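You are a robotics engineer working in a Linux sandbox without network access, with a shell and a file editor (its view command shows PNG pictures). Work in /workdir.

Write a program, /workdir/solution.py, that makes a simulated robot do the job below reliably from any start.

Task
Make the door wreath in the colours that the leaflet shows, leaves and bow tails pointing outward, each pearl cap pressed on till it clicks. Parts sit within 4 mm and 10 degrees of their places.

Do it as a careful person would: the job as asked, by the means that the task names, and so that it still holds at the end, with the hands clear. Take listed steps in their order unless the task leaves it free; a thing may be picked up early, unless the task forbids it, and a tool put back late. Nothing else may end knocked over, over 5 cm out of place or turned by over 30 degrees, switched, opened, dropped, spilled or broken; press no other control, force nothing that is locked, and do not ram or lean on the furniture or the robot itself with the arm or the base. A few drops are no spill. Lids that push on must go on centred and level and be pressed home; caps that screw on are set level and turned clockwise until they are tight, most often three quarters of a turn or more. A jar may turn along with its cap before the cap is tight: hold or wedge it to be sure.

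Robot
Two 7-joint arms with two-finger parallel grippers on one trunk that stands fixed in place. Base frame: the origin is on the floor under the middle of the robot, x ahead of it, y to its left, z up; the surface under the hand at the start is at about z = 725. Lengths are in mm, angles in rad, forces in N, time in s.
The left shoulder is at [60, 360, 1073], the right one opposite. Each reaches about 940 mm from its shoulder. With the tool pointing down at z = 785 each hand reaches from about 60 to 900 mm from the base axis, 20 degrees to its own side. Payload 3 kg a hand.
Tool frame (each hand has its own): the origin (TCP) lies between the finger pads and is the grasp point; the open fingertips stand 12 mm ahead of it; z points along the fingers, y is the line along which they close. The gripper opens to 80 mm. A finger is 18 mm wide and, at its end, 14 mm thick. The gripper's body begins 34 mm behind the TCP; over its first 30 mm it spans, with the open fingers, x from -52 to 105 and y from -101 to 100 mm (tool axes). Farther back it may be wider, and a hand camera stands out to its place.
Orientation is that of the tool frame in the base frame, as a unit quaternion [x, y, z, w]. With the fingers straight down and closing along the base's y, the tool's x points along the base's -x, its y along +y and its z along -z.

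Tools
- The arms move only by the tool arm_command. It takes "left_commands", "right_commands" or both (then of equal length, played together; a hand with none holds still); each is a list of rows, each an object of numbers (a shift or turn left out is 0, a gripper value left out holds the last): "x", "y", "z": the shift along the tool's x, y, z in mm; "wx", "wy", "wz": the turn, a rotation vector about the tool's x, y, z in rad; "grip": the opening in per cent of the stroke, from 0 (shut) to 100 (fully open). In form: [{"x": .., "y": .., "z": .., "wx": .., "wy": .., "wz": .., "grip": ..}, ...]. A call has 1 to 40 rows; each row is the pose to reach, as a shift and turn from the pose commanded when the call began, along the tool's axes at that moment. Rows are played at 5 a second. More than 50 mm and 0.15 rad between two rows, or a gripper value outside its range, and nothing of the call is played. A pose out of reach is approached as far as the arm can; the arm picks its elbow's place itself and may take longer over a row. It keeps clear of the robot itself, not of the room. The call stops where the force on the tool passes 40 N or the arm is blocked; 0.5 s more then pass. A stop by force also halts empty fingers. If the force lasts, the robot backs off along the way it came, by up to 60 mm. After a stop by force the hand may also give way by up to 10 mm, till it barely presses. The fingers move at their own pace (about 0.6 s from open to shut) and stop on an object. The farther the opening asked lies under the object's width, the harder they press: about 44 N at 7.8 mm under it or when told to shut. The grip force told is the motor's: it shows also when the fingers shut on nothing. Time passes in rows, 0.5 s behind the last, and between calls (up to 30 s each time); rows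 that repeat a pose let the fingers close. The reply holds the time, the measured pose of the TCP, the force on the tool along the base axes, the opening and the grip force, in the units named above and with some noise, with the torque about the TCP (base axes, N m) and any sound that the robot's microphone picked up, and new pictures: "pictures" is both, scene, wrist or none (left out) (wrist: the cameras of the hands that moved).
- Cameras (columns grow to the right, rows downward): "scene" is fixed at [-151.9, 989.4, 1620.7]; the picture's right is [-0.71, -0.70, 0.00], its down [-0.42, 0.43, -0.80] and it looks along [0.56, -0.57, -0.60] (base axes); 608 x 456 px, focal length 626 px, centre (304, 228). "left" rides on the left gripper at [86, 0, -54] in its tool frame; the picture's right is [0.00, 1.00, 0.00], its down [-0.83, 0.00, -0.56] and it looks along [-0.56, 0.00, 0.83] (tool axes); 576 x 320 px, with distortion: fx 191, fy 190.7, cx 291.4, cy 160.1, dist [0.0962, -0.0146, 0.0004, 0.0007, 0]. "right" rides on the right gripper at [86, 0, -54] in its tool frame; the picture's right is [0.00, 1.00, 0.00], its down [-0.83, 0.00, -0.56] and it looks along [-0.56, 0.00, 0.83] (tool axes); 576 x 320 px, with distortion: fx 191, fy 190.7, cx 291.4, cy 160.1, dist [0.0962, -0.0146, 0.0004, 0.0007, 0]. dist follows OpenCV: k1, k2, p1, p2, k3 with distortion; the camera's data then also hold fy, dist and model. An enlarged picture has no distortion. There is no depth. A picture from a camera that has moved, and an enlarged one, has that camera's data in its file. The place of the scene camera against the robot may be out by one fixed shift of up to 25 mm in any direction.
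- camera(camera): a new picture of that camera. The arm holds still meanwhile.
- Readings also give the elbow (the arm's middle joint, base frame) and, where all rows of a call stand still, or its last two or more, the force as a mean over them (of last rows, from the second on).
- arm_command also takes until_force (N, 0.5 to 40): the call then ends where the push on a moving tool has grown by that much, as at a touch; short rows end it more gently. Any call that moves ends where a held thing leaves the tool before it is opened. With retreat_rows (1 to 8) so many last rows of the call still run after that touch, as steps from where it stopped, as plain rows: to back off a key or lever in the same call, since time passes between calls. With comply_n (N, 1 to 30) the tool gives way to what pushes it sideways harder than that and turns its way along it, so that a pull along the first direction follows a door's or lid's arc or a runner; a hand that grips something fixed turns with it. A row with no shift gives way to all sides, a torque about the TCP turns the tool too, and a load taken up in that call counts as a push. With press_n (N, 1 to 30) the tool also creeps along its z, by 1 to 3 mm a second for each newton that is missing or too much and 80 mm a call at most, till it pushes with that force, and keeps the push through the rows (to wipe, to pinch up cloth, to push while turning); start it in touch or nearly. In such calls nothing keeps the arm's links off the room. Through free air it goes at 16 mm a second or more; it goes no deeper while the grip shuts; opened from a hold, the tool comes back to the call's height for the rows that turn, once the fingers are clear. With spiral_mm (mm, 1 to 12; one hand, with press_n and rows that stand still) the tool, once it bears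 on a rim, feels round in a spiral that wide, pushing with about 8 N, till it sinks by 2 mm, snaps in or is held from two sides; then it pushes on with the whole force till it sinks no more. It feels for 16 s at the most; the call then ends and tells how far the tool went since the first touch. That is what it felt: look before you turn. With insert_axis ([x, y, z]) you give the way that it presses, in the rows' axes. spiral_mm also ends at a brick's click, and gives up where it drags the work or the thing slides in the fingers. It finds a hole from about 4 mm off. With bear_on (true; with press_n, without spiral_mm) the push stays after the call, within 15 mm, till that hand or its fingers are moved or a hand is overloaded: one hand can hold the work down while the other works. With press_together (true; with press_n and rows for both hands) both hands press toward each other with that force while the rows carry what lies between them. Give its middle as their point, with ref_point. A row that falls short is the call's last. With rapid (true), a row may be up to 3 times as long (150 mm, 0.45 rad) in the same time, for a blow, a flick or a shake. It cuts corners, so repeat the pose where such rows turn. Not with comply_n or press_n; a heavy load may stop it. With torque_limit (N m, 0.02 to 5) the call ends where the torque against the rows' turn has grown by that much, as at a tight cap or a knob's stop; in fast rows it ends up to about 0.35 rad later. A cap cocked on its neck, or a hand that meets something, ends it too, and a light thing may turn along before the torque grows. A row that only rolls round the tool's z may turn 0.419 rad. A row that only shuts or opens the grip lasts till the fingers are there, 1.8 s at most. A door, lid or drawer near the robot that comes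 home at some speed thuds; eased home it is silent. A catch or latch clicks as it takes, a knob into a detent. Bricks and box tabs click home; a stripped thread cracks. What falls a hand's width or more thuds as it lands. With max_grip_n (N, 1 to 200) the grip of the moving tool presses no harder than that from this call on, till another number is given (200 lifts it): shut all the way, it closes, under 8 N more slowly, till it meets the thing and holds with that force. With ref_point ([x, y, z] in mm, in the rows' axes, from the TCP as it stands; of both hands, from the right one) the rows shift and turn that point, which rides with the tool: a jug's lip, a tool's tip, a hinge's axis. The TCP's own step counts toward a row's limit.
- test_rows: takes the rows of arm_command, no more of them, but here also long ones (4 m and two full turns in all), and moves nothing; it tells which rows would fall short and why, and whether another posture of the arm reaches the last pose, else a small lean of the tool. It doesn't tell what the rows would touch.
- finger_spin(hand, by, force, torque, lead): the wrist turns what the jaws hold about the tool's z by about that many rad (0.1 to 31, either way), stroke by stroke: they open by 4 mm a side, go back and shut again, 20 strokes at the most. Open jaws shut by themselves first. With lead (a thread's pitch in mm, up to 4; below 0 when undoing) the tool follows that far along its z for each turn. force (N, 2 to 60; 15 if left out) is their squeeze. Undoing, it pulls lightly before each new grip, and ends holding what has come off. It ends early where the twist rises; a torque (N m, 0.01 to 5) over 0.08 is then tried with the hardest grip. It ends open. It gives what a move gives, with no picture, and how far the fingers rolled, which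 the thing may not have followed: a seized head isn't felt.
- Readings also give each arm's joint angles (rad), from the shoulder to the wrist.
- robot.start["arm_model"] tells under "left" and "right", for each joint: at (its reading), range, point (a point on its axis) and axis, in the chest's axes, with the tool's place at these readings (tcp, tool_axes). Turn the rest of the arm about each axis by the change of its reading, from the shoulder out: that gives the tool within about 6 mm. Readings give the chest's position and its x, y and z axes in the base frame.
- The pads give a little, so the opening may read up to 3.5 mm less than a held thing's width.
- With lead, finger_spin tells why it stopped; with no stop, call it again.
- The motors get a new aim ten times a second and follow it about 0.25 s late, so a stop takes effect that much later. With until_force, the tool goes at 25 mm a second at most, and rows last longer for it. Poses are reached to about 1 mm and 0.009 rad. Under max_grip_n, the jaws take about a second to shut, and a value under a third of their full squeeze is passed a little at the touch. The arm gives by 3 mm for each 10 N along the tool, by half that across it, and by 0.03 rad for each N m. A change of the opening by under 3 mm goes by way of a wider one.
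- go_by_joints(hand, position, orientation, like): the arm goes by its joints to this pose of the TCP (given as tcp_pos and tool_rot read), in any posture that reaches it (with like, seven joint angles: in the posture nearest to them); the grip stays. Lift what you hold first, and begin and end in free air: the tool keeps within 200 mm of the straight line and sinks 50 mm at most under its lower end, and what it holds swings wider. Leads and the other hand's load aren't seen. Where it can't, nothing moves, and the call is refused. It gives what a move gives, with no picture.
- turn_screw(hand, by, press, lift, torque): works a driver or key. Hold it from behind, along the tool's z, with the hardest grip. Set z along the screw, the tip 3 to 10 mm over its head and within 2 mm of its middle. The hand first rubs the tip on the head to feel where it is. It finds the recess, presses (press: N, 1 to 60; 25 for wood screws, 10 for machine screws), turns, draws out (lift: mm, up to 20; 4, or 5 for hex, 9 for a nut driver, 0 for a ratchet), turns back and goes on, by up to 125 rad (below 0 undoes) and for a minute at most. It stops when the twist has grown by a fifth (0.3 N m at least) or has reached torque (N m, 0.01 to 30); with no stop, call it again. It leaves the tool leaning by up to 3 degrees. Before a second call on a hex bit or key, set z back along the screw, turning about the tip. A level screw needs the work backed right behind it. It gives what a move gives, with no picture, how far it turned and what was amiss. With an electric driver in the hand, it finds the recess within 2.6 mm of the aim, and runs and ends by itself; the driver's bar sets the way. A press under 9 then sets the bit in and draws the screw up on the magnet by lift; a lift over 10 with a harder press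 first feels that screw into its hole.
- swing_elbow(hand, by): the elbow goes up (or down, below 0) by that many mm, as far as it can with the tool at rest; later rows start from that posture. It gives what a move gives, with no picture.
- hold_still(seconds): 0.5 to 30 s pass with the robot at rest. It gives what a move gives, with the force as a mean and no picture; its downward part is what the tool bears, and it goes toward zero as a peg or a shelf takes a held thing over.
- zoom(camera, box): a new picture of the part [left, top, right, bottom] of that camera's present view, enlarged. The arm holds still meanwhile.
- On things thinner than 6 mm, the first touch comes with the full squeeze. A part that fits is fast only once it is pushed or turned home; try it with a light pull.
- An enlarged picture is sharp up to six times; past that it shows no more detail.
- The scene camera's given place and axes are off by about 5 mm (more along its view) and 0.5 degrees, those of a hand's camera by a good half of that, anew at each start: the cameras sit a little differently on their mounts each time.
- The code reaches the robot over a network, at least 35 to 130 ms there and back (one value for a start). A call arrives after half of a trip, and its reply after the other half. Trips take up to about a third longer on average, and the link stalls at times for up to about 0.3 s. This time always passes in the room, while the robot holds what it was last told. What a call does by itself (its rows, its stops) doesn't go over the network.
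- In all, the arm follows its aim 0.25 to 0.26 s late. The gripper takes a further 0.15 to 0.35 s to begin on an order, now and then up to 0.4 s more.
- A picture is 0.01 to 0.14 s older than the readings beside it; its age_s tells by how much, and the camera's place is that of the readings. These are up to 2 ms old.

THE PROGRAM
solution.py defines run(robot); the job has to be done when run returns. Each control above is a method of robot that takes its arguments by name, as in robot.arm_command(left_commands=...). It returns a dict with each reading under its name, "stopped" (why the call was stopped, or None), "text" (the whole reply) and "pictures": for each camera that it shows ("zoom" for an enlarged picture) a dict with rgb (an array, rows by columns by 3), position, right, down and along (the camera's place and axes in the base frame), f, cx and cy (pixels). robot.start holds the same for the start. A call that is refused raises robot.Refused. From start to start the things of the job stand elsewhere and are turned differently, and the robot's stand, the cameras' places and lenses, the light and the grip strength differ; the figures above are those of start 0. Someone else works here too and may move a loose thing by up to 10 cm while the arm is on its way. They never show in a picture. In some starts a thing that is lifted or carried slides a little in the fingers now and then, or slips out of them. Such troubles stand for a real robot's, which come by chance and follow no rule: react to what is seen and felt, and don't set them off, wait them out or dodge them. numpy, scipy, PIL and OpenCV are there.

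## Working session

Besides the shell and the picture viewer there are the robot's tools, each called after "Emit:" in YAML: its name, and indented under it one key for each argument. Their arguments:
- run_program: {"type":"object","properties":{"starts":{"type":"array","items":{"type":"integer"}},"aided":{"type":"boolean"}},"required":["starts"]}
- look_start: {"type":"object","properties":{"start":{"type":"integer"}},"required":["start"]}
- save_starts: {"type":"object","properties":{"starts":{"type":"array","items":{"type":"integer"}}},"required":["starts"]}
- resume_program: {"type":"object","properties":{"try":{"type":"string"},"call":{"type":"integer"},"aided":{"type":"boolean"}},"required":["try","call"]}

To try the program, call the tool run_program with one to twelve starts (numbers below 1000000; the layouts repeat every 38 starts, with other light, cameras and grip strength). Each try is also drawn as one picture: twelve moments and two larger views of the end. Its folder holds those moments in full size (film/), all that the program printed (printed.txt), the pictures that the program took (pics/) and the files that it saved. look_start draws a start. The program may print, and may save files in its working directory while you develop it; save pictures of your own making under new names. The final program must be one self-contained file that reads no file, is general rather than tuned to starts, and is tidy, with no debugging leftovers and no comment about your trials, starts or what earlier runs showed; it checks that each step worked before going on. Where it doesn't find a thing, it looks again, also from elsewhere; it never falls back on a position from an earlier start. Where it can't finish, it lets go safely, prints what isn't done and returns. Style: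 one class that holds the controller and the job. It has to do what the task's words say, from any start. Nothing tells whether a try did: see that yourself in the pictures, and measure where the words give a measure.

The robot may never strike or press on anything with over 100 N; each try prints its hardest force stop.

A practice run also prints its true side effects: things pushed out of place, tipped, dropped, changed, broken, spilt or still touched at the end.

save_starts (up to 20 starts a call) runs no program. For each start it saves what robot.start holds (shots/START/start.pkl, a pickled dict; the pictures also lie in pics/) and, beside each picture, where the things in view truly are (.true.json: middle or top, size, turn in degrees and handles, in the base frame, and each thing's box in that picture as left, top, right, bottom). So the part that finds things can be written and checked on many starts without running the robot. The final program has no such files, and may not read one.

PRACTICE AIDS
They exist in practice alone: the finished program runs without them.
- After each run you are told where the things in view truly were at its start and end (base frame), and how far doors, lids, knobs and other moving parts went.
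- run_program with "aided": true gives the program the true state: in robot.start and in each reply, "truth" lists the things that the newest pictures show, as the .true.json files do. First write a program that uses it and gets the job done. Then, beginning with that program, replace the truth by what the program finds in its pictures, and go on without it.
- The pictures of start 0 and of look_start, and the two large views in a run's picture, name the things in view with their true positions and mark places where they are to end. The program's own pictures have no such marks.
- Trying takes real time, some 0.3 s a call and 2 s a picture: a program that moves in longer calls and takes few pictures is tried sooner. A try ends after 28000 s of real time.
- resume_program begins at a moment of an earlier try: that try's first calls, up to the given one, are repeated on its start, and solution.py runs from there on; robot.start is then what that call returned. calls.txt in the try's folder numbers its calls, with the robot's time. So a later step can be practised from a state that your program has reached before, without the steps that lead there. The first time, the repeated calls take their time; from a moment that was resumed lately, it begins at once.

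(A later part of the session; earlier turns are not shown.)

```bash
cd /workdir && ls && ls dev dev/src runs && wc -l dev/src/* && cat dev/src/a_head.py dev/src/a_init.py
```

```text
dev
pics
runs
shots
solution.py
start0
dev:
build.py
col.py
collect.py
e1.py
e2.py
e3.py
ed.py
fit0.py
fitbow.py
fitleaf.py
fitpearl.py
he13.npy
he13left.npy
he13right.npy
kin0.py
lay.py
lib0.py
lib1.py
m1.png
m2.png
meas.py
meas2.py
mock.py
mont.py
off.py
ov.py
ringba.py
ringba2.py
ringba3.py
sm.py
sol010.py
src
src_012
src_013
t1.py
t_22.py
t_30.py
t_cnt.py
t_floor.py
t_held.py
t_held2.py
t_hover.py
t_leaf.py
t_lf.py
t_map.py
t_part.py
t_pearl.py
t_plan.py
t_ref.py
tr.sh
trace.py
why.py

dev/src:
a_head.py
a_init.py
b_motion.py
c_vision.py
d_plan.py
e_job.py

runs:
003_start1
004_start3
005_start13
006_start13
007_start13
008_start13
009_start13
010_start1
010_start11
010_start19
010_start20
010_start23
010_start27
010_start30
010_start32
010_start34
010_start35
010_start5
010_start9
011_start1
011_start11
011_start19
011_start27
011_start30
011_start34
011_start35
011_start9
012_start0
012_start13
012_start22
012_start7
013_start10
013_start13
013_start14
013_start19
013_start22
013_start23
013_start25
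013_start3
013_start30
013_start33
013_start37
013_start8
  260 dev/src/a_head.py
   21 dev/src/a_init.py
  302 dev/src/b_motion.py
  381 dev/src/c_vision.py
  166 dev/src/d_plan.py
  435 dev/src/e_job.py
 1565 total
"""Assembles the door wreath that the leaflet shows.

The hand cameras survey the table and are calibrated on the ring. Each part is then located by
fitting its outline in close-up pictures, gripped, measured again in the hand, set into its place
under a force limit and checked. A part that no hand can take straight to its place is first put
down the right way up where both hands reach it.

Lengths are in mm, angles in degrees unless said otherwise, and poses are 4 x 4 matrices.
"""
from functools import cache
from types import SimpleNamespace as Record

import cv2
import numpy as np
from scipy import ndimage
from scipy.spatial import ConvexHull, cKDTree
from scipy.spatial.transform import Rotation

HANDS = {"left": 1, "right": -1}
TABLE = 725.0
BOARD = 8.0
CELL = 2.0
PLAY = 12.0
STANDOFF = 45.0
HOVER = 35.0
WRIST = 207.0
MAP_X = np.arange(220.0, 1180.0, CELL)
MAP_Y = np.arange(-760.0, 960.0, CELL)


def shift(x=0.0, y=0.0, z=0.0):
    """The pose for a shift; arrays give a stack of poses."""
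    steps = np.stack(np.broadcast_arrays(x, y, z), -1)
    pose = np.tile(np.eye(4), steps.shape[:-1] + (1, 1))
    pose[..., :3, 3] = steps
    return pose


def turn(axes, *degrees):
    """The pose for some turns about named axes; arrays give a stack of poses."""
    angles = np.stack(np.broadcast_arrays(*degrees), -1)
    pose = np.tile(np.eye(4), (angles.size // len(axes), 1, 1))
    pose[:, :3, :3] = Rotation.from_euler(axes, angles.reshape(-1, len(axes)), degrees=True).as_matrix()
    return pose.reshape(angles.shape[:-1] + (4, 4))


def twist(step):
    """The pose for a shift and a rotation vector (rad)."""
    pose = shift(*step[:3])
    pose[:3, :3] = Rotation.from_rotvec(step[3:]).as_matrix()
    return pose


def offset(start, end):
    """The shift and rotation vector (rad) from one pose to another, in the axes of the first."""
    step = np.linalg.inv(start) @ end
    return np.r_[step[:3, 3], Rotation.from_matrix(step[:3, :3]).as_rotvec()]


def place(pose, points):
    """Carries points by a pose or by a stack of poses."""
    return points @ np.swapaxes(pose[..., :3, :3], -1, -2) + pose[..., None, :3, 3]


def tilt(pose):
    """The angle between a pose's z and the vertical."""
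    return np.degrees(np.arccos(np.minimum(np.abs(pose[..., 2, 2]), 1.0)))


def grid(*ranges):
    """All combinations of some values, one to a row."""
    return np.stack(np.meshgrid(*ranges), -1).reshape(-1, len(ranges)).astype(float)


def block(width, depth, bottom, top):
    return grid([-width / 2, width / 2], [-depth / 2, depth / 2], [bottom, top])


def rounded(points, radius):
    """The convex body that surrounds the points at a distance."""
    ways = grid([-1, 0, 1], [-1, 0, 1], [-1, 0, 1])
    ways = ways / np.maximum(np.linalg.norm(ways, axis=1, keepdims=True), 1.0)
    cloud = (points[:, None] + radius * ways).reshape(-1, 3)
    return cloud[ConvexHull(cloud).vertices]


def lathe(*profile, sides=20):
    angles = np.arange(sides) * 2 * np.pi / sides
    return np.array([(r * np.cos(a), r * np.sin(a), z) for r, z in profile for a in angles])


def blade(length, stations, widths, thickness, cup=0.0, bend=0.0):
    """A leaf or petal along y: a pad with round edges."""
    points = []
    for station, width in zip(stations, widths):
        inset = thickness / 2
        along = min(station * length, length - inset)
        sag = cup * width ** 2 / 64 + bend * station ** 2
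        points += [(side * max(width - inset, 0.1), along, sag) for side in (-1, 1)]
    return rounded(np.array(points), thickness / 2)


def tab(width, depth):
    return np.r_[block(width, depth, -9.6, 1), block(width - 2.6, depth - 2.6, -12, -11)]


def filled(pieces, step=2.0):
    """Points all over and inside some convex pieces."""
    points = list(pieces)
    for piece in pieces:
        cloud = grid(*[np.arange(low + 0.3, high, step) for low, high in zip(piece.min(0), piece.max(0))])
        faces = ConvexHull(piece).equations
        points.append(cloud[(cloud @ faces[:, :3].T + faces[:, 3]).max(1) < 0])
    return np.concatenate(points)


def spread_out(points, count):
    """Some of the points, as far from each other as can be."""
    chosen = [0]
    while len(chosen) < count:
        chosen.append(np.linalg.norm(points[:, None] - points[chosen], axis=2).min(1).argmax())
    return points[chosen]


def shape(pieces, middle, hollow=(), marks=(), **figures):
    """A part: convex pieces with z up and y outward as it sits on the wreath, and the figures for handling it.

    marks: other outlines on it. rest: its pose on a table. seat: the height of its origin on the wreath.
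    droop: how far it sags there. entry: how far over its seat it meets its socket or peg.
    sides: how many turns about z leave it the same. force: the grip.
    """
    solid = spread_out(np.concatenate(pieces), 60)
    corners = np.concatenate([solid, *hollow])
    pieces = pieces + list(hollow)
    points = filled(pieces)
    return Record(pieces=pieces, corners=corners, solid=np.arange(len(corners)) < len(solid), points=points,
                  tree=cKDTree(points), middle=np.array(middle, float), marks=list(marks),
                  radius=np.linalg.norm(corners - middle, axis=1).max(), **figures)


def grasps(form, azimuths, width, height, sideways, depths, slack=2.0):
    """Tool poses in a part's frame that grip it across its faces at some height and touch it nowhere else.

    Depths (best first) tell how far the fingertips reach past that height; slack is what may stand out of the faces.
    """
    pitches = np.r_[-180:-45:10, -45:50:5, 50:180:10]
    azimuth, pitch, side, rank = grid(azimuths, pitches, sideways, range(len(depths))).T
    poses = shift(z=height) @ turn("ZY", azimuth, pitch) @ DOWN @ shift(side, 0, np.take(depths, rank.astype(int)) - 12)
    free = np.ones(len(poses), bool)
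    points = filled(form.pieces, min(slack + 1, 2))
    for closing in azimuths:
        wide = points[np.abs(points @ turn("z", closing)[:3, 1]) > width / 2 + slack]
        seen = place(np.linalg.inv(poses[azimuth == closing]), wide)
        free[azimuth == closing] = ~((np.abs(seen[..., 0]) < 10.2) & (seen[..., 2] < 13.2)).any(1)
    return Record(poses=poses[free], widths=np.full(free.sum(), width), costs=((side / 6) ** 2 + 0.15 * rank ** 2)[free])


def leaf_shape():
    leaf = blade(38.1, (0, 0.15, 0.35, 0.55, 0.75, 0.9, 1), (2.7, 6.1, 8.4, 8.5, 6.9, 4.6, 2.2), 5.4)
    blades = [place(shift(2 * side, 5, 2.5) @ turn("ZX", -19.6 * side, 5.7), leaf) for side in (-1, 1)]
    form = shape([rounded(block(8.2, 8.1, 3, 15.2), 3), tab(10.2, 6.2)] + blades, (0, 13, 5),
                 rest=turn("x", -22.6), seat=25.4, droop=7, entry=12.0, sides=1, force=40)
    form.grasps = grasps(form, range(0, 360, 90), 14.2, 9.1, range(-9, 10, 3), (5.5, 3, 0.5), 0.1)
    return form


def bow_shape():
    tail = [(-0.8, 7), (8.8, 7), (24.3, 39.9), (11.9, 46.1)]
    loop = [(9, 0.5), (22, 11.3), (25.6, 13.4), (28.7, 11.3), (30.1, 7.8), (30.9, 2.5)]
    tails = [np.array([(side * x, y, z) for x, y in tail for z in (0.9, 1.7)]) for side in (-1, 1)]
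    loops = [np.array([(side * x, k * y, z) for x, y in loop for k in (-1, 1) for z in (0.7, 13)]) for side in (-1, 1)]
    form = shape([rounded(block(12.6, 10.7, 2.6, 15.0), 2.6), tab(14, 8)] + tails, (0, 6, 5), loops,
                 rest=np.eye(4), seat=25.8, droop=0, entry=12.0, sides=1, force=40)
    form.grasps = grasps(form, (0, 180), 15.9, 8.8, range(-6, 7, 3), (4, 1.5, -1))
    return form


def blossom_shape():
    petal = blade(21.6, (0, 0.25, 0.45, 0.62, 0.78, 0.92, 1), (2.9, 8, 9.7, 9, 7.3, 4.3, 2), 4.7, -2.4, -3.3)
    petals = [place(turn("z", 60 * k) @ shift(0, 10, 1.1) @ turn("x", 45.7), petal) for k in range(6)]
    form = shape([lathe((11.4, 0), (11.4, 9.9))] + [np.maximum(points, [-99, -99, 0]) for points in petals], (0, 0, 8),
                 rest=np.eye(4), seat=13.8, droop=0, entry=17.7, sides=6, force=20)
    form.grasps = grasps(form, range(30, 390, 60), 51.5, 14, [0], (9, 6, 3, 0))
    return form


def pearl_shape():
    profile = (7.5, 0), (8.5, 2), (9.3, 4.5), (9.3, 7), (8.9, 10), (8.1, 13), (6.8, 15), (4.9, 16.6), (2, 18)
    marks = [(lathe((7.5, 0)), "face"), (lathe((4.1, -0.2)), "hole")]
    form = shape([lathe(*profile, sides=24)], (0, 0, 8), marks=marks,
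                 rest=np.eye(4), seat=24.9, droop=0, entry=6.6, sides=6, force=40)
    form.grasps = grasps(form, range(0, 360, 30), 18.4, 7.5, (-4, 0, 4), (1.5, 4.5, -2))
    return form


def gripper_shape():
    """Points on the shut gripper, the way each goes as it opens, and how far each has to stay over things."""
    tip = np.r_[grid(np.linspace(-9, 9, 5), np.linspace(0, 14.5, 4), [11.6]),
                grid([-9, 9], np.linspace(0, 16, 4), [6, 0, -8]), grid([-10.5, 0, 10.5], [19, 27], [-22])]
    body = np.r_[grid([-21, 0, 21], np.linspace(-100, 100, 17), [-34]),
                 grid([-23, 23], np.linspace(-100, 100, 11), [-60, -95]),
                 grid([-30, -41, -52], [-20, -7, 7, 20], [-41]), grid([-52], [-20, 0, 20], [-60, -80]),
                 [(x, y, z) for x, z in ((90, -46), (100, -57), (110, -69), (72, -58), (92, -84), (50, -78))
                  for y in (-14, 0, 14)],
                 lathe((48, -107), (55, -170), sides=10), grid([-20, 20], [-90], [-107, -135])]
    counts = len(tip), len(tip), len(body)
    return Record(points=np.r_[tip, tip * [1, -1, 1], body], margins=np.repeat([1.0, 1.0, 6.0], counts),
                  travel=np.repeat([[0, 0.5, 0], [0, -0.5, 0], [0, 0, 0]], counts, 0))


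def finger_pieces(opening):
    half = opening / 2
    pad = grid([-9.5, 9.5], [half - 0.5, half + 16.5], [-7, 12])
    stem = np.r_[grid([-9.5, 9.5], [half + 2, half + 17], [-7]), grid([-11, 11], [half + 4, half + 28], [-23, -34])]
    return [pad, stem, pad * [1, -1, 1], stem * [1, -1, 1], block(44, 200, -45, -34)]


def fitting(step):
    """The pose on the ring of a socket or peg, counted from the bow's socket, with y outward."""
    return turn("z", step * 360 / 14) @ shift(0, 100, 0)


def holder(kind, step):
    """The socket or the length of peg that takes a part, as (convex piece, colour) in the ring's frame."""
    piece, colour = HOLDERS[kind]
    return place(fitting(step), piece), colour


def moved(pose, bodies):
    return [(place(pose, piece), colour) for piece, colour in bodies]


def loose_part(colour, point, cloud, likeness):
    """A part that seems to lie at a point; its pose is known only once it has been looked at closely."""
    return Record(colour=colour, form=FORMS[colour], point=point, cloud=cloud, likeness=likeness, pose=None)


DOWN = turn("y", 180)
MOUNT = shift(86.3, 0, -54.4) @ turn("YZ", -34.22, 90)
GRIPPER = gripper_shape()
GROUND = np.stack(np.meshgrid(MAP_X, MAP_Y, [TABLE], indexing="ij"), -1)[:, :, 0]
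LEAFLET = Record(width=420.0, length=310.0, lean=30.0, depth=166.0)
HANGER = place(shift(0, -132), block(34, 30, 0, 14))
SOCKETS = (1, -1, 3, -3, 5, -5)
PEGS = (2, -2, 4, -4, 6, -6)
HUES = {"green": (95, 175, 0.28), "purple": (243, 305, 0.2), "pink": (315, 347.5, 0.26), "red": (348, 364, 0.36),
        "yellow": (32, 60, 0.72), "wood": (18, 50, 0.28)}
KINDS = {"green": "leaf", "red": "bow", "white": "pearl", "pink": "blossom", "yellow": "blossom", "purple": "blossom"}
LOOKS = [*KINDS, "face", "hole"]
REVERSAL = {"white": 0.5, "face": 1.0, "hole": 1.0}
HOLDERS = {"leaf": (block(16.3, 12.5, 14, 25.3), "green"), "bow": (block(21, 15, 14, 25.5), "red"),
           "blossom": (lathe((4.1, 14), (4.1, 24.5), (3.6, 25), sides=12), "white"),
           "pearl": (lathe((3, 24), (3, 30.7), (2.2, 31.5), sides=12), "white")}
STEPS = {"leaf": SOCKETS, "blossom": PEGS, "pearl": PEGS, "bow": (0,)}
BARE_RING = [holder(kind, step) for kind in STEPS for step in STEPS[kind]]
FITTINGS = filled([piece for piece, _ in BARE_RING] + [HANGER])
SHAPES = {"leaf": leaf_shape(), "bow": bow_shape(), "blossom": blossom_shape(), "pearl": pearl_shape()}
FORMS = {colour: SHAPES[kind] for colour, kind in KINDS.items()}
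LEANS = [(pitch, 0) for pitch in (0, -25, -55, 25, 90, -110, -165, 145)]
LEANS += [(pitch, side * roll) for pitch, roll in ((-15, 35), (20, 60), (20, 90), (0, 135)) for side in (-1, 1)]


class WreathMaker:
    """The robot's controller and the job."""

    def __init__(self, robot):
        self.robot = robot
        self.readings = dict(robot.start)
        self.snapped = False
        self.aims = {hand: self.tool(hand) for hand in HANDS}
        self.parked = dict.fromkeys(HANDS, False)
        self.held = None
        self.mount_errors = {hand: np.zeros(6) for hand in HANDS}
        self.white_balance = {}
        self.surveys, self.overviews, self.layers = 0, [], {}
        self.ring = self.leaflet = self.wall = None
        self.map_is_fresh = self.calibrated = self.ring_measured = False
        self.loose, self.places, self.setbacks = [], [], []
        self.tabletop = np.zeros(GROUND.shape[:2], bool)
        self.boards = self.surroundings = self.heights = np.maximum(self.backdrop_heights(0), TABLE + 110)
```

```bash
cd /workdir && cat dev/src/b_motion.py
```

```text
    # ---- moving the arms ----

    def call(self, name, **arguments):
        """Calls a control, keeps its readings and reacts to what it heard or felt."""
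        reply = getattr(self.robot, name)(**arguments)
        self.readings.update(reply)
        sounds = " ".join(line for line in reply["text"].splitlines() if line.startswith("heard"))
        self.snapped = (self.snapped or "snap" in sounds) and "pop" not in sounds
        if "pop" in sounds:
            self.doubt_pearls()
        if self.held and (self.opening(self.held.hand) < self.held.width / 2 or "left the tool" in reply["text"]):
            self.lose_hold()
        return reply

    def lose_hold(self):
        """Gives up a part that has slipped; if the fingers still have it by some edge, it is kept to be put back."""
        held, self.held, self.map_is_fresh = self.held, None, False
        self.aims[held.hand] = self.tool(held.hand)
        self.call("hold_still", seconds=1.0)
        if self.opening(held.hand) > 1.5:
            held.width = self.opening(held.hand)
            self.held = held
        else:
            self.set_opening(held.hand, held.width)
        self.slide(held.hand, shift(z=STANDOFF) @ self.aims[held.hand], step=8)
        raise RuntimeError("it slipped in the fingers")

    def tool(self, hand):
        pose = shift(*self.readings[hand + "_tcp_pos"])
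        pose[:3, :3] = Rotation.from_quat(self.readings[hand + "_tool_rot"]).as_matrix()
        return pose

    def joints(self, hand):
        return np.array(self.readings[hand + "_joint angles"], float)

    def opening(self, hand):
        return self.readings[hand + "_grip_width"]

    def shoulder(self, hand):
        return np.add(self.robot.start["chest position"], self.robot.start["arm_model"][hand]["point"][0])

    def arm_frames(self, hand, joints):
        """The tool poses, joint axes and joint points for a stack of joint angles."""
        model = self.robot.start["arm_model"][hand]
        rotation = np.tile(np.eye(3), (len(joints), 1, 1))
        origin = np.tile(np.array(self.robot.start["chest position"], float), (len(joints), 1))
        axes, points = [], []
        for axis, point, angle in zip(model["axis"], model["point"], (joints - model["at"]).T):
            axis = axis / np.linalg.norm(axis)
            cross, angle = np.cross(np.eye(3), axis), angle[:, None, None]
            axes.append(rotation @ axis)
            points.append(rotation @ point + origin)
            rotation = rotation @ (np.eye(3) + np.sin(angle) * cross + (1 - np.cos(angle)) * (cross @ cross))
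            origin = points[-1] - rotation @ point
        poses = np.tile(np.eye(4), (len(joints), 1, 1))
        poses[:, :3, :3] = rotation @ np.transpose(model["tool_axes"])
        poses[:, :3, 3] = rotation @ model["tcp"] + origin
        return poses, np.stack(axes, 1), np.stack(points, 1)

    def solve_arm(self, hand, poses, seed=None):
        """Joint angles for a stack of tool poses, and the strain of each posture (infinite if out of reach)."""
        if not len(poses):
            return np.zeros((0, 7)), np.zeros(0)
        low, high = np.transpose(self.robot.start["arm_model"][hand]["range"]) + [[0.08], [-0.08]]
        low[3] = 0.52
        if seed is None:
            wrist = poses[:, :3, 3] - WRIST * poses[:, :3, 2] - self.shoulder(hand)
            heading = np.arctan2(wrist[:, 1], wrist[:, 0])
            azimuth = np.arctan2(-poses[:, 0, 1] - poses[:, 1, 0], poses[:, 1, 1] - poses[:, 0, 0])
            middle = (low[6] + high[6]) / 2
            joints = np.tile([0, 0.4, 0, 2, 0, 0.9, 0], (len(poses), 1))
            joints[:, 0] = -HANDS[hand] * heading
            joints[:, 6] = (HANDS[hand] * (azimuth - heading) - middle + np.pi) % (2 * np.pi) - np.pi + middle
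        else:
            joints = np.broadcast_to(seed, (len(poses), 7))
        for iteration in range(36):
            joints = np.clip(joints, low, high)
            reached, axes, points = self.arm_frames(hand, joints)
            spin = Rotation.from_matrix(poses[:, :3, :3] @ reached[:, :3, :3].transpose(0, 2, 1)).as_rotvec()
            error = np.c_[(poses - reached)[:, :3, 3] / 300, spin]
            miss = np.linalg.norm(error, axis=1)
            if miss.max() < 1e-4 and (seed is not None or iteration > 12):
                break
            jacobian = np.concatenate([np.cross(axes, reached[:, None, :3, 3] - points) / 300, axes], 2)
            damping = (0.2 * miss ** 2 + 1e-4)[:, None, None] * np.eye(6)
            inverse = jacobian @ np.linalg.inv(jacobian.transpose(0, 2, 1) @ jacobian + damping)
            relief = np.maximum(low + 0.4 - joints, 0) - np.maximum(joints - high + 0.4, 0)
            relief[:, 2:4] = joints[:, 2:4] * [-0.3, 0]
            relief *= iteration < 20 and seed is None
            error -= np.einsum("nji,nj->ni", jacobian, relief)
            step = np.einsum("nij,nj->ni", inverse, error) + relief
            joints = joints + step / np.maximum(1, np.abs(step).max(1, keepdims=True) / 0.4)
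        room = np.minimum(joints - low, high - joints)
        strain = 4 * (np.maximum(0.45 - room, 0) ** 2).sum(1) + 0.2 * joints[:, 2] ** 2 + 0.05 * joints[:, 4] ** 2
        return joints, np.where((miss < 1e-3) & (self.arm_room(reached, axes, points) > 8), strain, np.inf)

    def arm_room(self, poses, axes, points):
        """How far elbow, forearm and wrist stay from the walls, the leaflet and the things on the table."""
        ends = [points[:, joint] + side * 60 * axes[:, joint] for joint in (3, 5) for side in (-1, 1)]
        balls = np.stack(ends + [points[:, 2], poses[:, :3, 3] - WRIST * poses[:, :3, 2]], 1)
        room = [balls[..., 2] - TABLE - 35, -place(np.linalg.inv(self.wall_pose()), balls)[..., 0]]
        if self.leaflet is not None:
            room.append(LEAFLET.depth - place(np.linalg.inv(self.leaflet), balls)[..., 0])
            seen = place(np.linalg.inv(self.leaflet @ turn("y", LEAFLET.lean)), balls)
            beyond = [-seen[..., 0], np.abs(seen[..., 1]) - LEAFLET.width / 2, seen[..., 2] - LEAFLET.length]
            room.append(np.linalg.norm(np.maximum(beyond, 0), axis=0))
        return np.min(room, (0, 2)) - 65

    def wall_pose(self):
        """The wall at the table's right end, with x into it; until it is found, the nearest that it could be."""
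        return shift(0, -500) @ turn("z", -90) if self.wall is None else self.wall

    @staticmethod
    def cells(points):
        """The index of points in the maps of the table."""
        rows = np.clip(np.rint((points[..., 0] - MAP_X[0]) / CELL), 0, len(MAP_X) - 1)
        columns = np.clip(np.rint((points[..., 1] - MAP_Y[0]) / CELL), 0, len(MAP_Y) - 1)
        return rows.astype(int), columns.astype(int)

    def clearance(self, poses, openings, heights):
        """How far the gripper stays over a height map, for a stack of tool poses."""
        points = place(poses, GRIPPER.points + np.multiply.outer(openings, GRIPPER.travel))
        return (points[..., 2] - heights[self.cells(points)] - GRIPPER.margins).min(-1)

    def holds(self, hand):
        return self.held is not None and self.held.hand == hand

    def room_at(self, hand, joints):
        """For a stack of postures: where the tool is, the room round the gripper and its load, and round the arm."""
        poses, axes, points = self.arm_frames(hand, joints)
        room = self.clearance(poses, self.opening(hand), self.heights)
        if self.holds(hand):
            load = place(poses @ self.held.pose, self.held.part.form.corners)
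            room = np.minimum(room, (load[..., 2] - self.heights[self.cells(load)]).min(1))
        return Record(spots=poses[:, :3, 3], gripper=room, arm=self.arm_room(poses, axes, points))

    def leg_risk(self, hand, start, end, ends):
        """How much a joint move eats into the margins round things; these shrink toward the ends of a whole way."""
        steps = np.linspace(0, 1, int(np.abs(end - start).max() / 0.025) + 8)[:, None]
        room = self.room_at(hand, start + steps * (end - start))
        away = np.linalg.norm(room.spots[:, None] - ends.spots, axis=2)
        needed = np.minimum(ends.gripper - 1 + 0.15 * away, 15).min(1)
        bulge = np.linalg.norm(room.spots - room.spots[0] - steps * (room.spots[-1] - room.spots[0]), axis=1).max()
        return max((needed - room.gripper).max(), 2 * (min(*ends.arm, 8) - 4 - room.arm.min()), (bulge - 140) / 10, 0)

    def ways_out(self, hand, joints):
        """A few postures that are higher up and more in the open than a given one."""
        pose = self.arm_frames(hand, joints[None])[0][0]
        inward = (self.shoulder(hand) + [450, 0, 0] - pose[:3, 3])[:2]
        inward = inward / max(np.linalg.norm(inward), 1.0)
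        raised = [shift(*(far * inward), high) @ pose for far, high in ((15, 70), (90, 70), (40, 160))]
        return list(self.solve_arm(hand, np.array(raised + [pose @ shift(z=-70)]), joints)[0])

    def swing(self, hand, pose, joints):
        """One joint move."""
        reply = self.call("go_by_joints", hand=hand, position=pose[:3, 3].tolist(), like=joints.tolist(),
                          orientation=Rotation.from_matrix(pose[:3, :3]).as_quat().tolist())
        self.aims[hand] = self.tool(hand) if reply["stopped"] else pose
        if reply["stopped"]:
            raise RuntimeError(f"the {hand} arm was stopped: {reply['stopped']}")

    def route(self, hand, end, detour=False):
        """The postures to pass on the simplest clear way to another, or on the least tight one; and its risk."""
        start = self.joints(hand)
        middle = np.r_[(start[0] + end[0]) / 2, 0, 0, 2.3, 0, 0.85, (start[6] + end[6]) / 2]
        stations = [start, end, middle] + self.ways_out(hand, start) + self.ways_out(hand, end)
        ends = self.room_at(hand, np.array([start, end]))
        risk = cache(lambda a, b: self.leg_risk(hand, stations[a], stations[b], ends))
        ways = [[0, *out, *via, *back, 1] for via in ([], [2])[detour:]
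                for out in ([], [3], [4], [5], [6]) for back in ([], [7], [8], [9], [10])]
        best = np.inf, []
        for way in sorted(ways, key=len):
            if all(risk(*leg) < best[0] for leg in zip(way, way[1:])):
                best = max(risk(*leg) for leg in zip(way, way[1:])), way
            if best[0] == 0:
                break
        return [stations[index] for index in best[1][1:-1]], best[0]

    def travel(self, hand, pose, joints=None, alone=True):
        """Takes the tool to a pose by a clear way, the other arm being parked first."""
        for other in HANDS:
            if alone and other != hand and not self.parked[other]:
                self.park(other)
        self.parked[hand] = False
        joints = self.solve_arm(hand, pose[None], joints)[0][0]
        for detour in (False, True):
            stations, risk = self.route(hand, joints, detour)
            if risk > 6:
                break
            try:
                for posture in stations:
                    self.swing(hand, self.arm_frames(hand, posture[None])[0][0], posture)
                return self.swing(hand, pose, joints)
            except self.robot.Refused:
                continue
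        raise RuntimeError(f"no clear way for the {hand} arm")

    def park(self, hand):
        self.travel(hand, shift(400, 90 + 400 * HANDS[hand], 1020) @ DOWN, alone=False)
        self.parked[hand] = True

    def slide(self, hand, pose, step=5.0, **options):
        """Moves the tool along a short straight line; tells how far from the end it stopped."""
        way = offset(self.aims[hand], pose)
        count = int(np.clip(np.ceil(np.linalg.norm(way[:3]) / step), 1, 38))
        rows = [dict(zip(("x", "y", "z", "wx", "wy", "wz"), (way * min(k / count, 1)).tolist()))
                for k in range(1, count + 3)]
        stopped = self.call("arm_command", **{hand + "_commands": rows}, **options)["stopped"]
        self.aims[hand] = self.tool(hand) if stopped else pose
        return np.linalg.norm(offset(self.aims[hand], pose)[:3])

    def push(self, hand, force, **options):
        """Presses straight down with a force, then takes the load off."""
        down = (-self.tool(hand)[2, :3]).tolist()
        self.call("arm_command", **{hand + "_commands": [{}] * 10}, press_n=force, insert_axis=down, **options)
        self.aims[hand] = self.tool(hand)
        self.settle()
        load = np.array(self.readings[hand + "_contact_force"])
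        if load[2] > 3:
            self.slide(hand, shift(*(load * [0.15, 0.15, 0.33])) @ self.aims[hand])
        self.aims[hand] = self.tool(hand)

    def set_opening(self, hand, opening, **options):
        """Moves the fingers; tells why they were stopped, if they were."""
        rows = [{"grip": float(np.clip(opening / 0.8, 0, 100))}] * 3
        return self.call("arm_command", **{hand + "_commands": rows}, **options)["stopped"]

    # ---- pictures ----

    def camera_pose(self, view):
        return view.mount @ twist(self.mount_errors[view.hand])

    def project(self, view, points):
        """Pixels and camera coordinates of points."""
        seen = place(np.linalg.inv(self.camera_pose(view)), points)
        flat = seen[..., :2] / np.maximum(seen[..., 2:], 1.0)
        if view.lens is not None:
            squared = np.minimum((flat ** 2).sum(-1, keepdims=True), 4.0)
            flat = flat * (1 + view.lens[0] * squared + view.lens[1] * squared ** 2)
        return flat * view.focus + view.centre, seen

    def make_view(self, hand, picture):
        tool = self.tool(hand)
        mount = tool @ MOUNT
        mount[:3, :3] = Rotation.from_matrix(np.transpose([picture[k] for k in ("right", "down", "along")])).as_matrix()
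        mount[:3, 3] = tool[:3, 3] + mount[:3, :3] @ MOUNT[:3, :3].T @ MOUNT[:3, 3]
        view = Record(hand=hand, rgb=np.asarray(picture["rgb"])[..., :3], mount=mount, tool=tool, scores={},
                      opening=self.opening(hand), lens=picture.get("dist"),
                      focus=np.array([picture["f"], picture.get("fy", picture["f"])]),
                      centre=np.array([picture["cx"], picture["cy"]]) - 0.5)
        view.hidden = self.cover(view, self.held_bodies() if self.holds(hand) else [])
        return view

    def settle(self):
        self.call("hold_still", seconds=0.5)

    def wide_view(self, hand):
        self.settle()
        return self.make_view(hand, self.call("camera", camera=hand)["pictures"][hand])

    def close_view(self, hand, point, radius):
        """An enlarged picture of what lies within a radius of a point."""
        self.settle()
        wide = self.make_view(hand, self.robot.start["pictures"][hand])
        wide.mount = self.tool(hand) @ MOUNT
        size = np.array(wide.rgb.shape[1::-1], float)
        centre, seen = self.project(wide, point[None])
        stretch = np.linalg.norm(seen) / seen[0, 2] ** 2
        half = size / 2 * np.clip(radius * wide.focus[0] * stretch / (size[1] / 2), 1 / 6, 1)
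        centre = np.clip(centre[0], half, size - half)
        reply = self.call("zoom", camera=hand, box=np.r_[centre - half, centre + half].tolist())
        return self.make_view(hand, reply["pictures"]["zoom"])

    def viewpoints(self, hand, point, distances):
        """Reachable, clear tool poses from which the camera sees a point past the fingers."""
        outward = point - self.shoulder(hand)
        heading = np.degrees(np.arctan2(outward[1], outward[0]))
        eye = MOUNT[:3, 3]
        lean, roll, angle, distance = grid((-20, 0, 15, 30), range(0, 360, 30), np.radians([8, 24, 40]), distances).T
        poses = shift(*point) @ turn("ZYZ", heading, -lean, roll) @ DOWN
        poses = poses @ shift(distance * np.sin(angle), 0, -distance * np.cos(angle)) @ shift(*-eye)
        poses = poses[self.clearance(poses, 80, self.heights) > 20]
        joints, strain = self.solve_arm(hand, poses)
        rays = point - place(poses, eye[None])[:, 0]
        good = strain < 1.0
        return Record(poses=poses[good], joints=joints[good], strain=strain[good],
                      rays=rays[good] / np.linalg.norm(rays[good], axis=1, keepdims=True))

    def look(self, hand, point, radius, distances, earlier=(), along=(0, 0, -1)):
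        """A close view of a point, taken along a direction but unlike some earlier views and not into the light."""
        spots = self.viewpoints(hand, point, distances)
        costs = spots.strain + 0.1 * np.abs(spots.joints - self.joints(hand)).max(1) + spots.poses[:, 2, 3] / 500
        costs += np.maximum(-spots.rays[:, 1], 0) - 2 * spots.rays @ along
        for view in earlier:
            costs += 8 * np.maximum(spots.rays @ view.ray - 0.72, 0) + 0.2 * spots.poses[:, :3, 0] @ view.tool[:3, 0]
        for index in np.argsort(costs)[:8]:
            if self.route(hand, spots.joints[index])[1] == 0:
                self.travel(hand, spots.poses[index], spots.joints[index])
                view = self.close_view(hand, point, radius)
                view.ray = spots.rays[index]
                return view
        raise RuntimeError(f"the {hand} camera can't get a view of {point.round()}")
```

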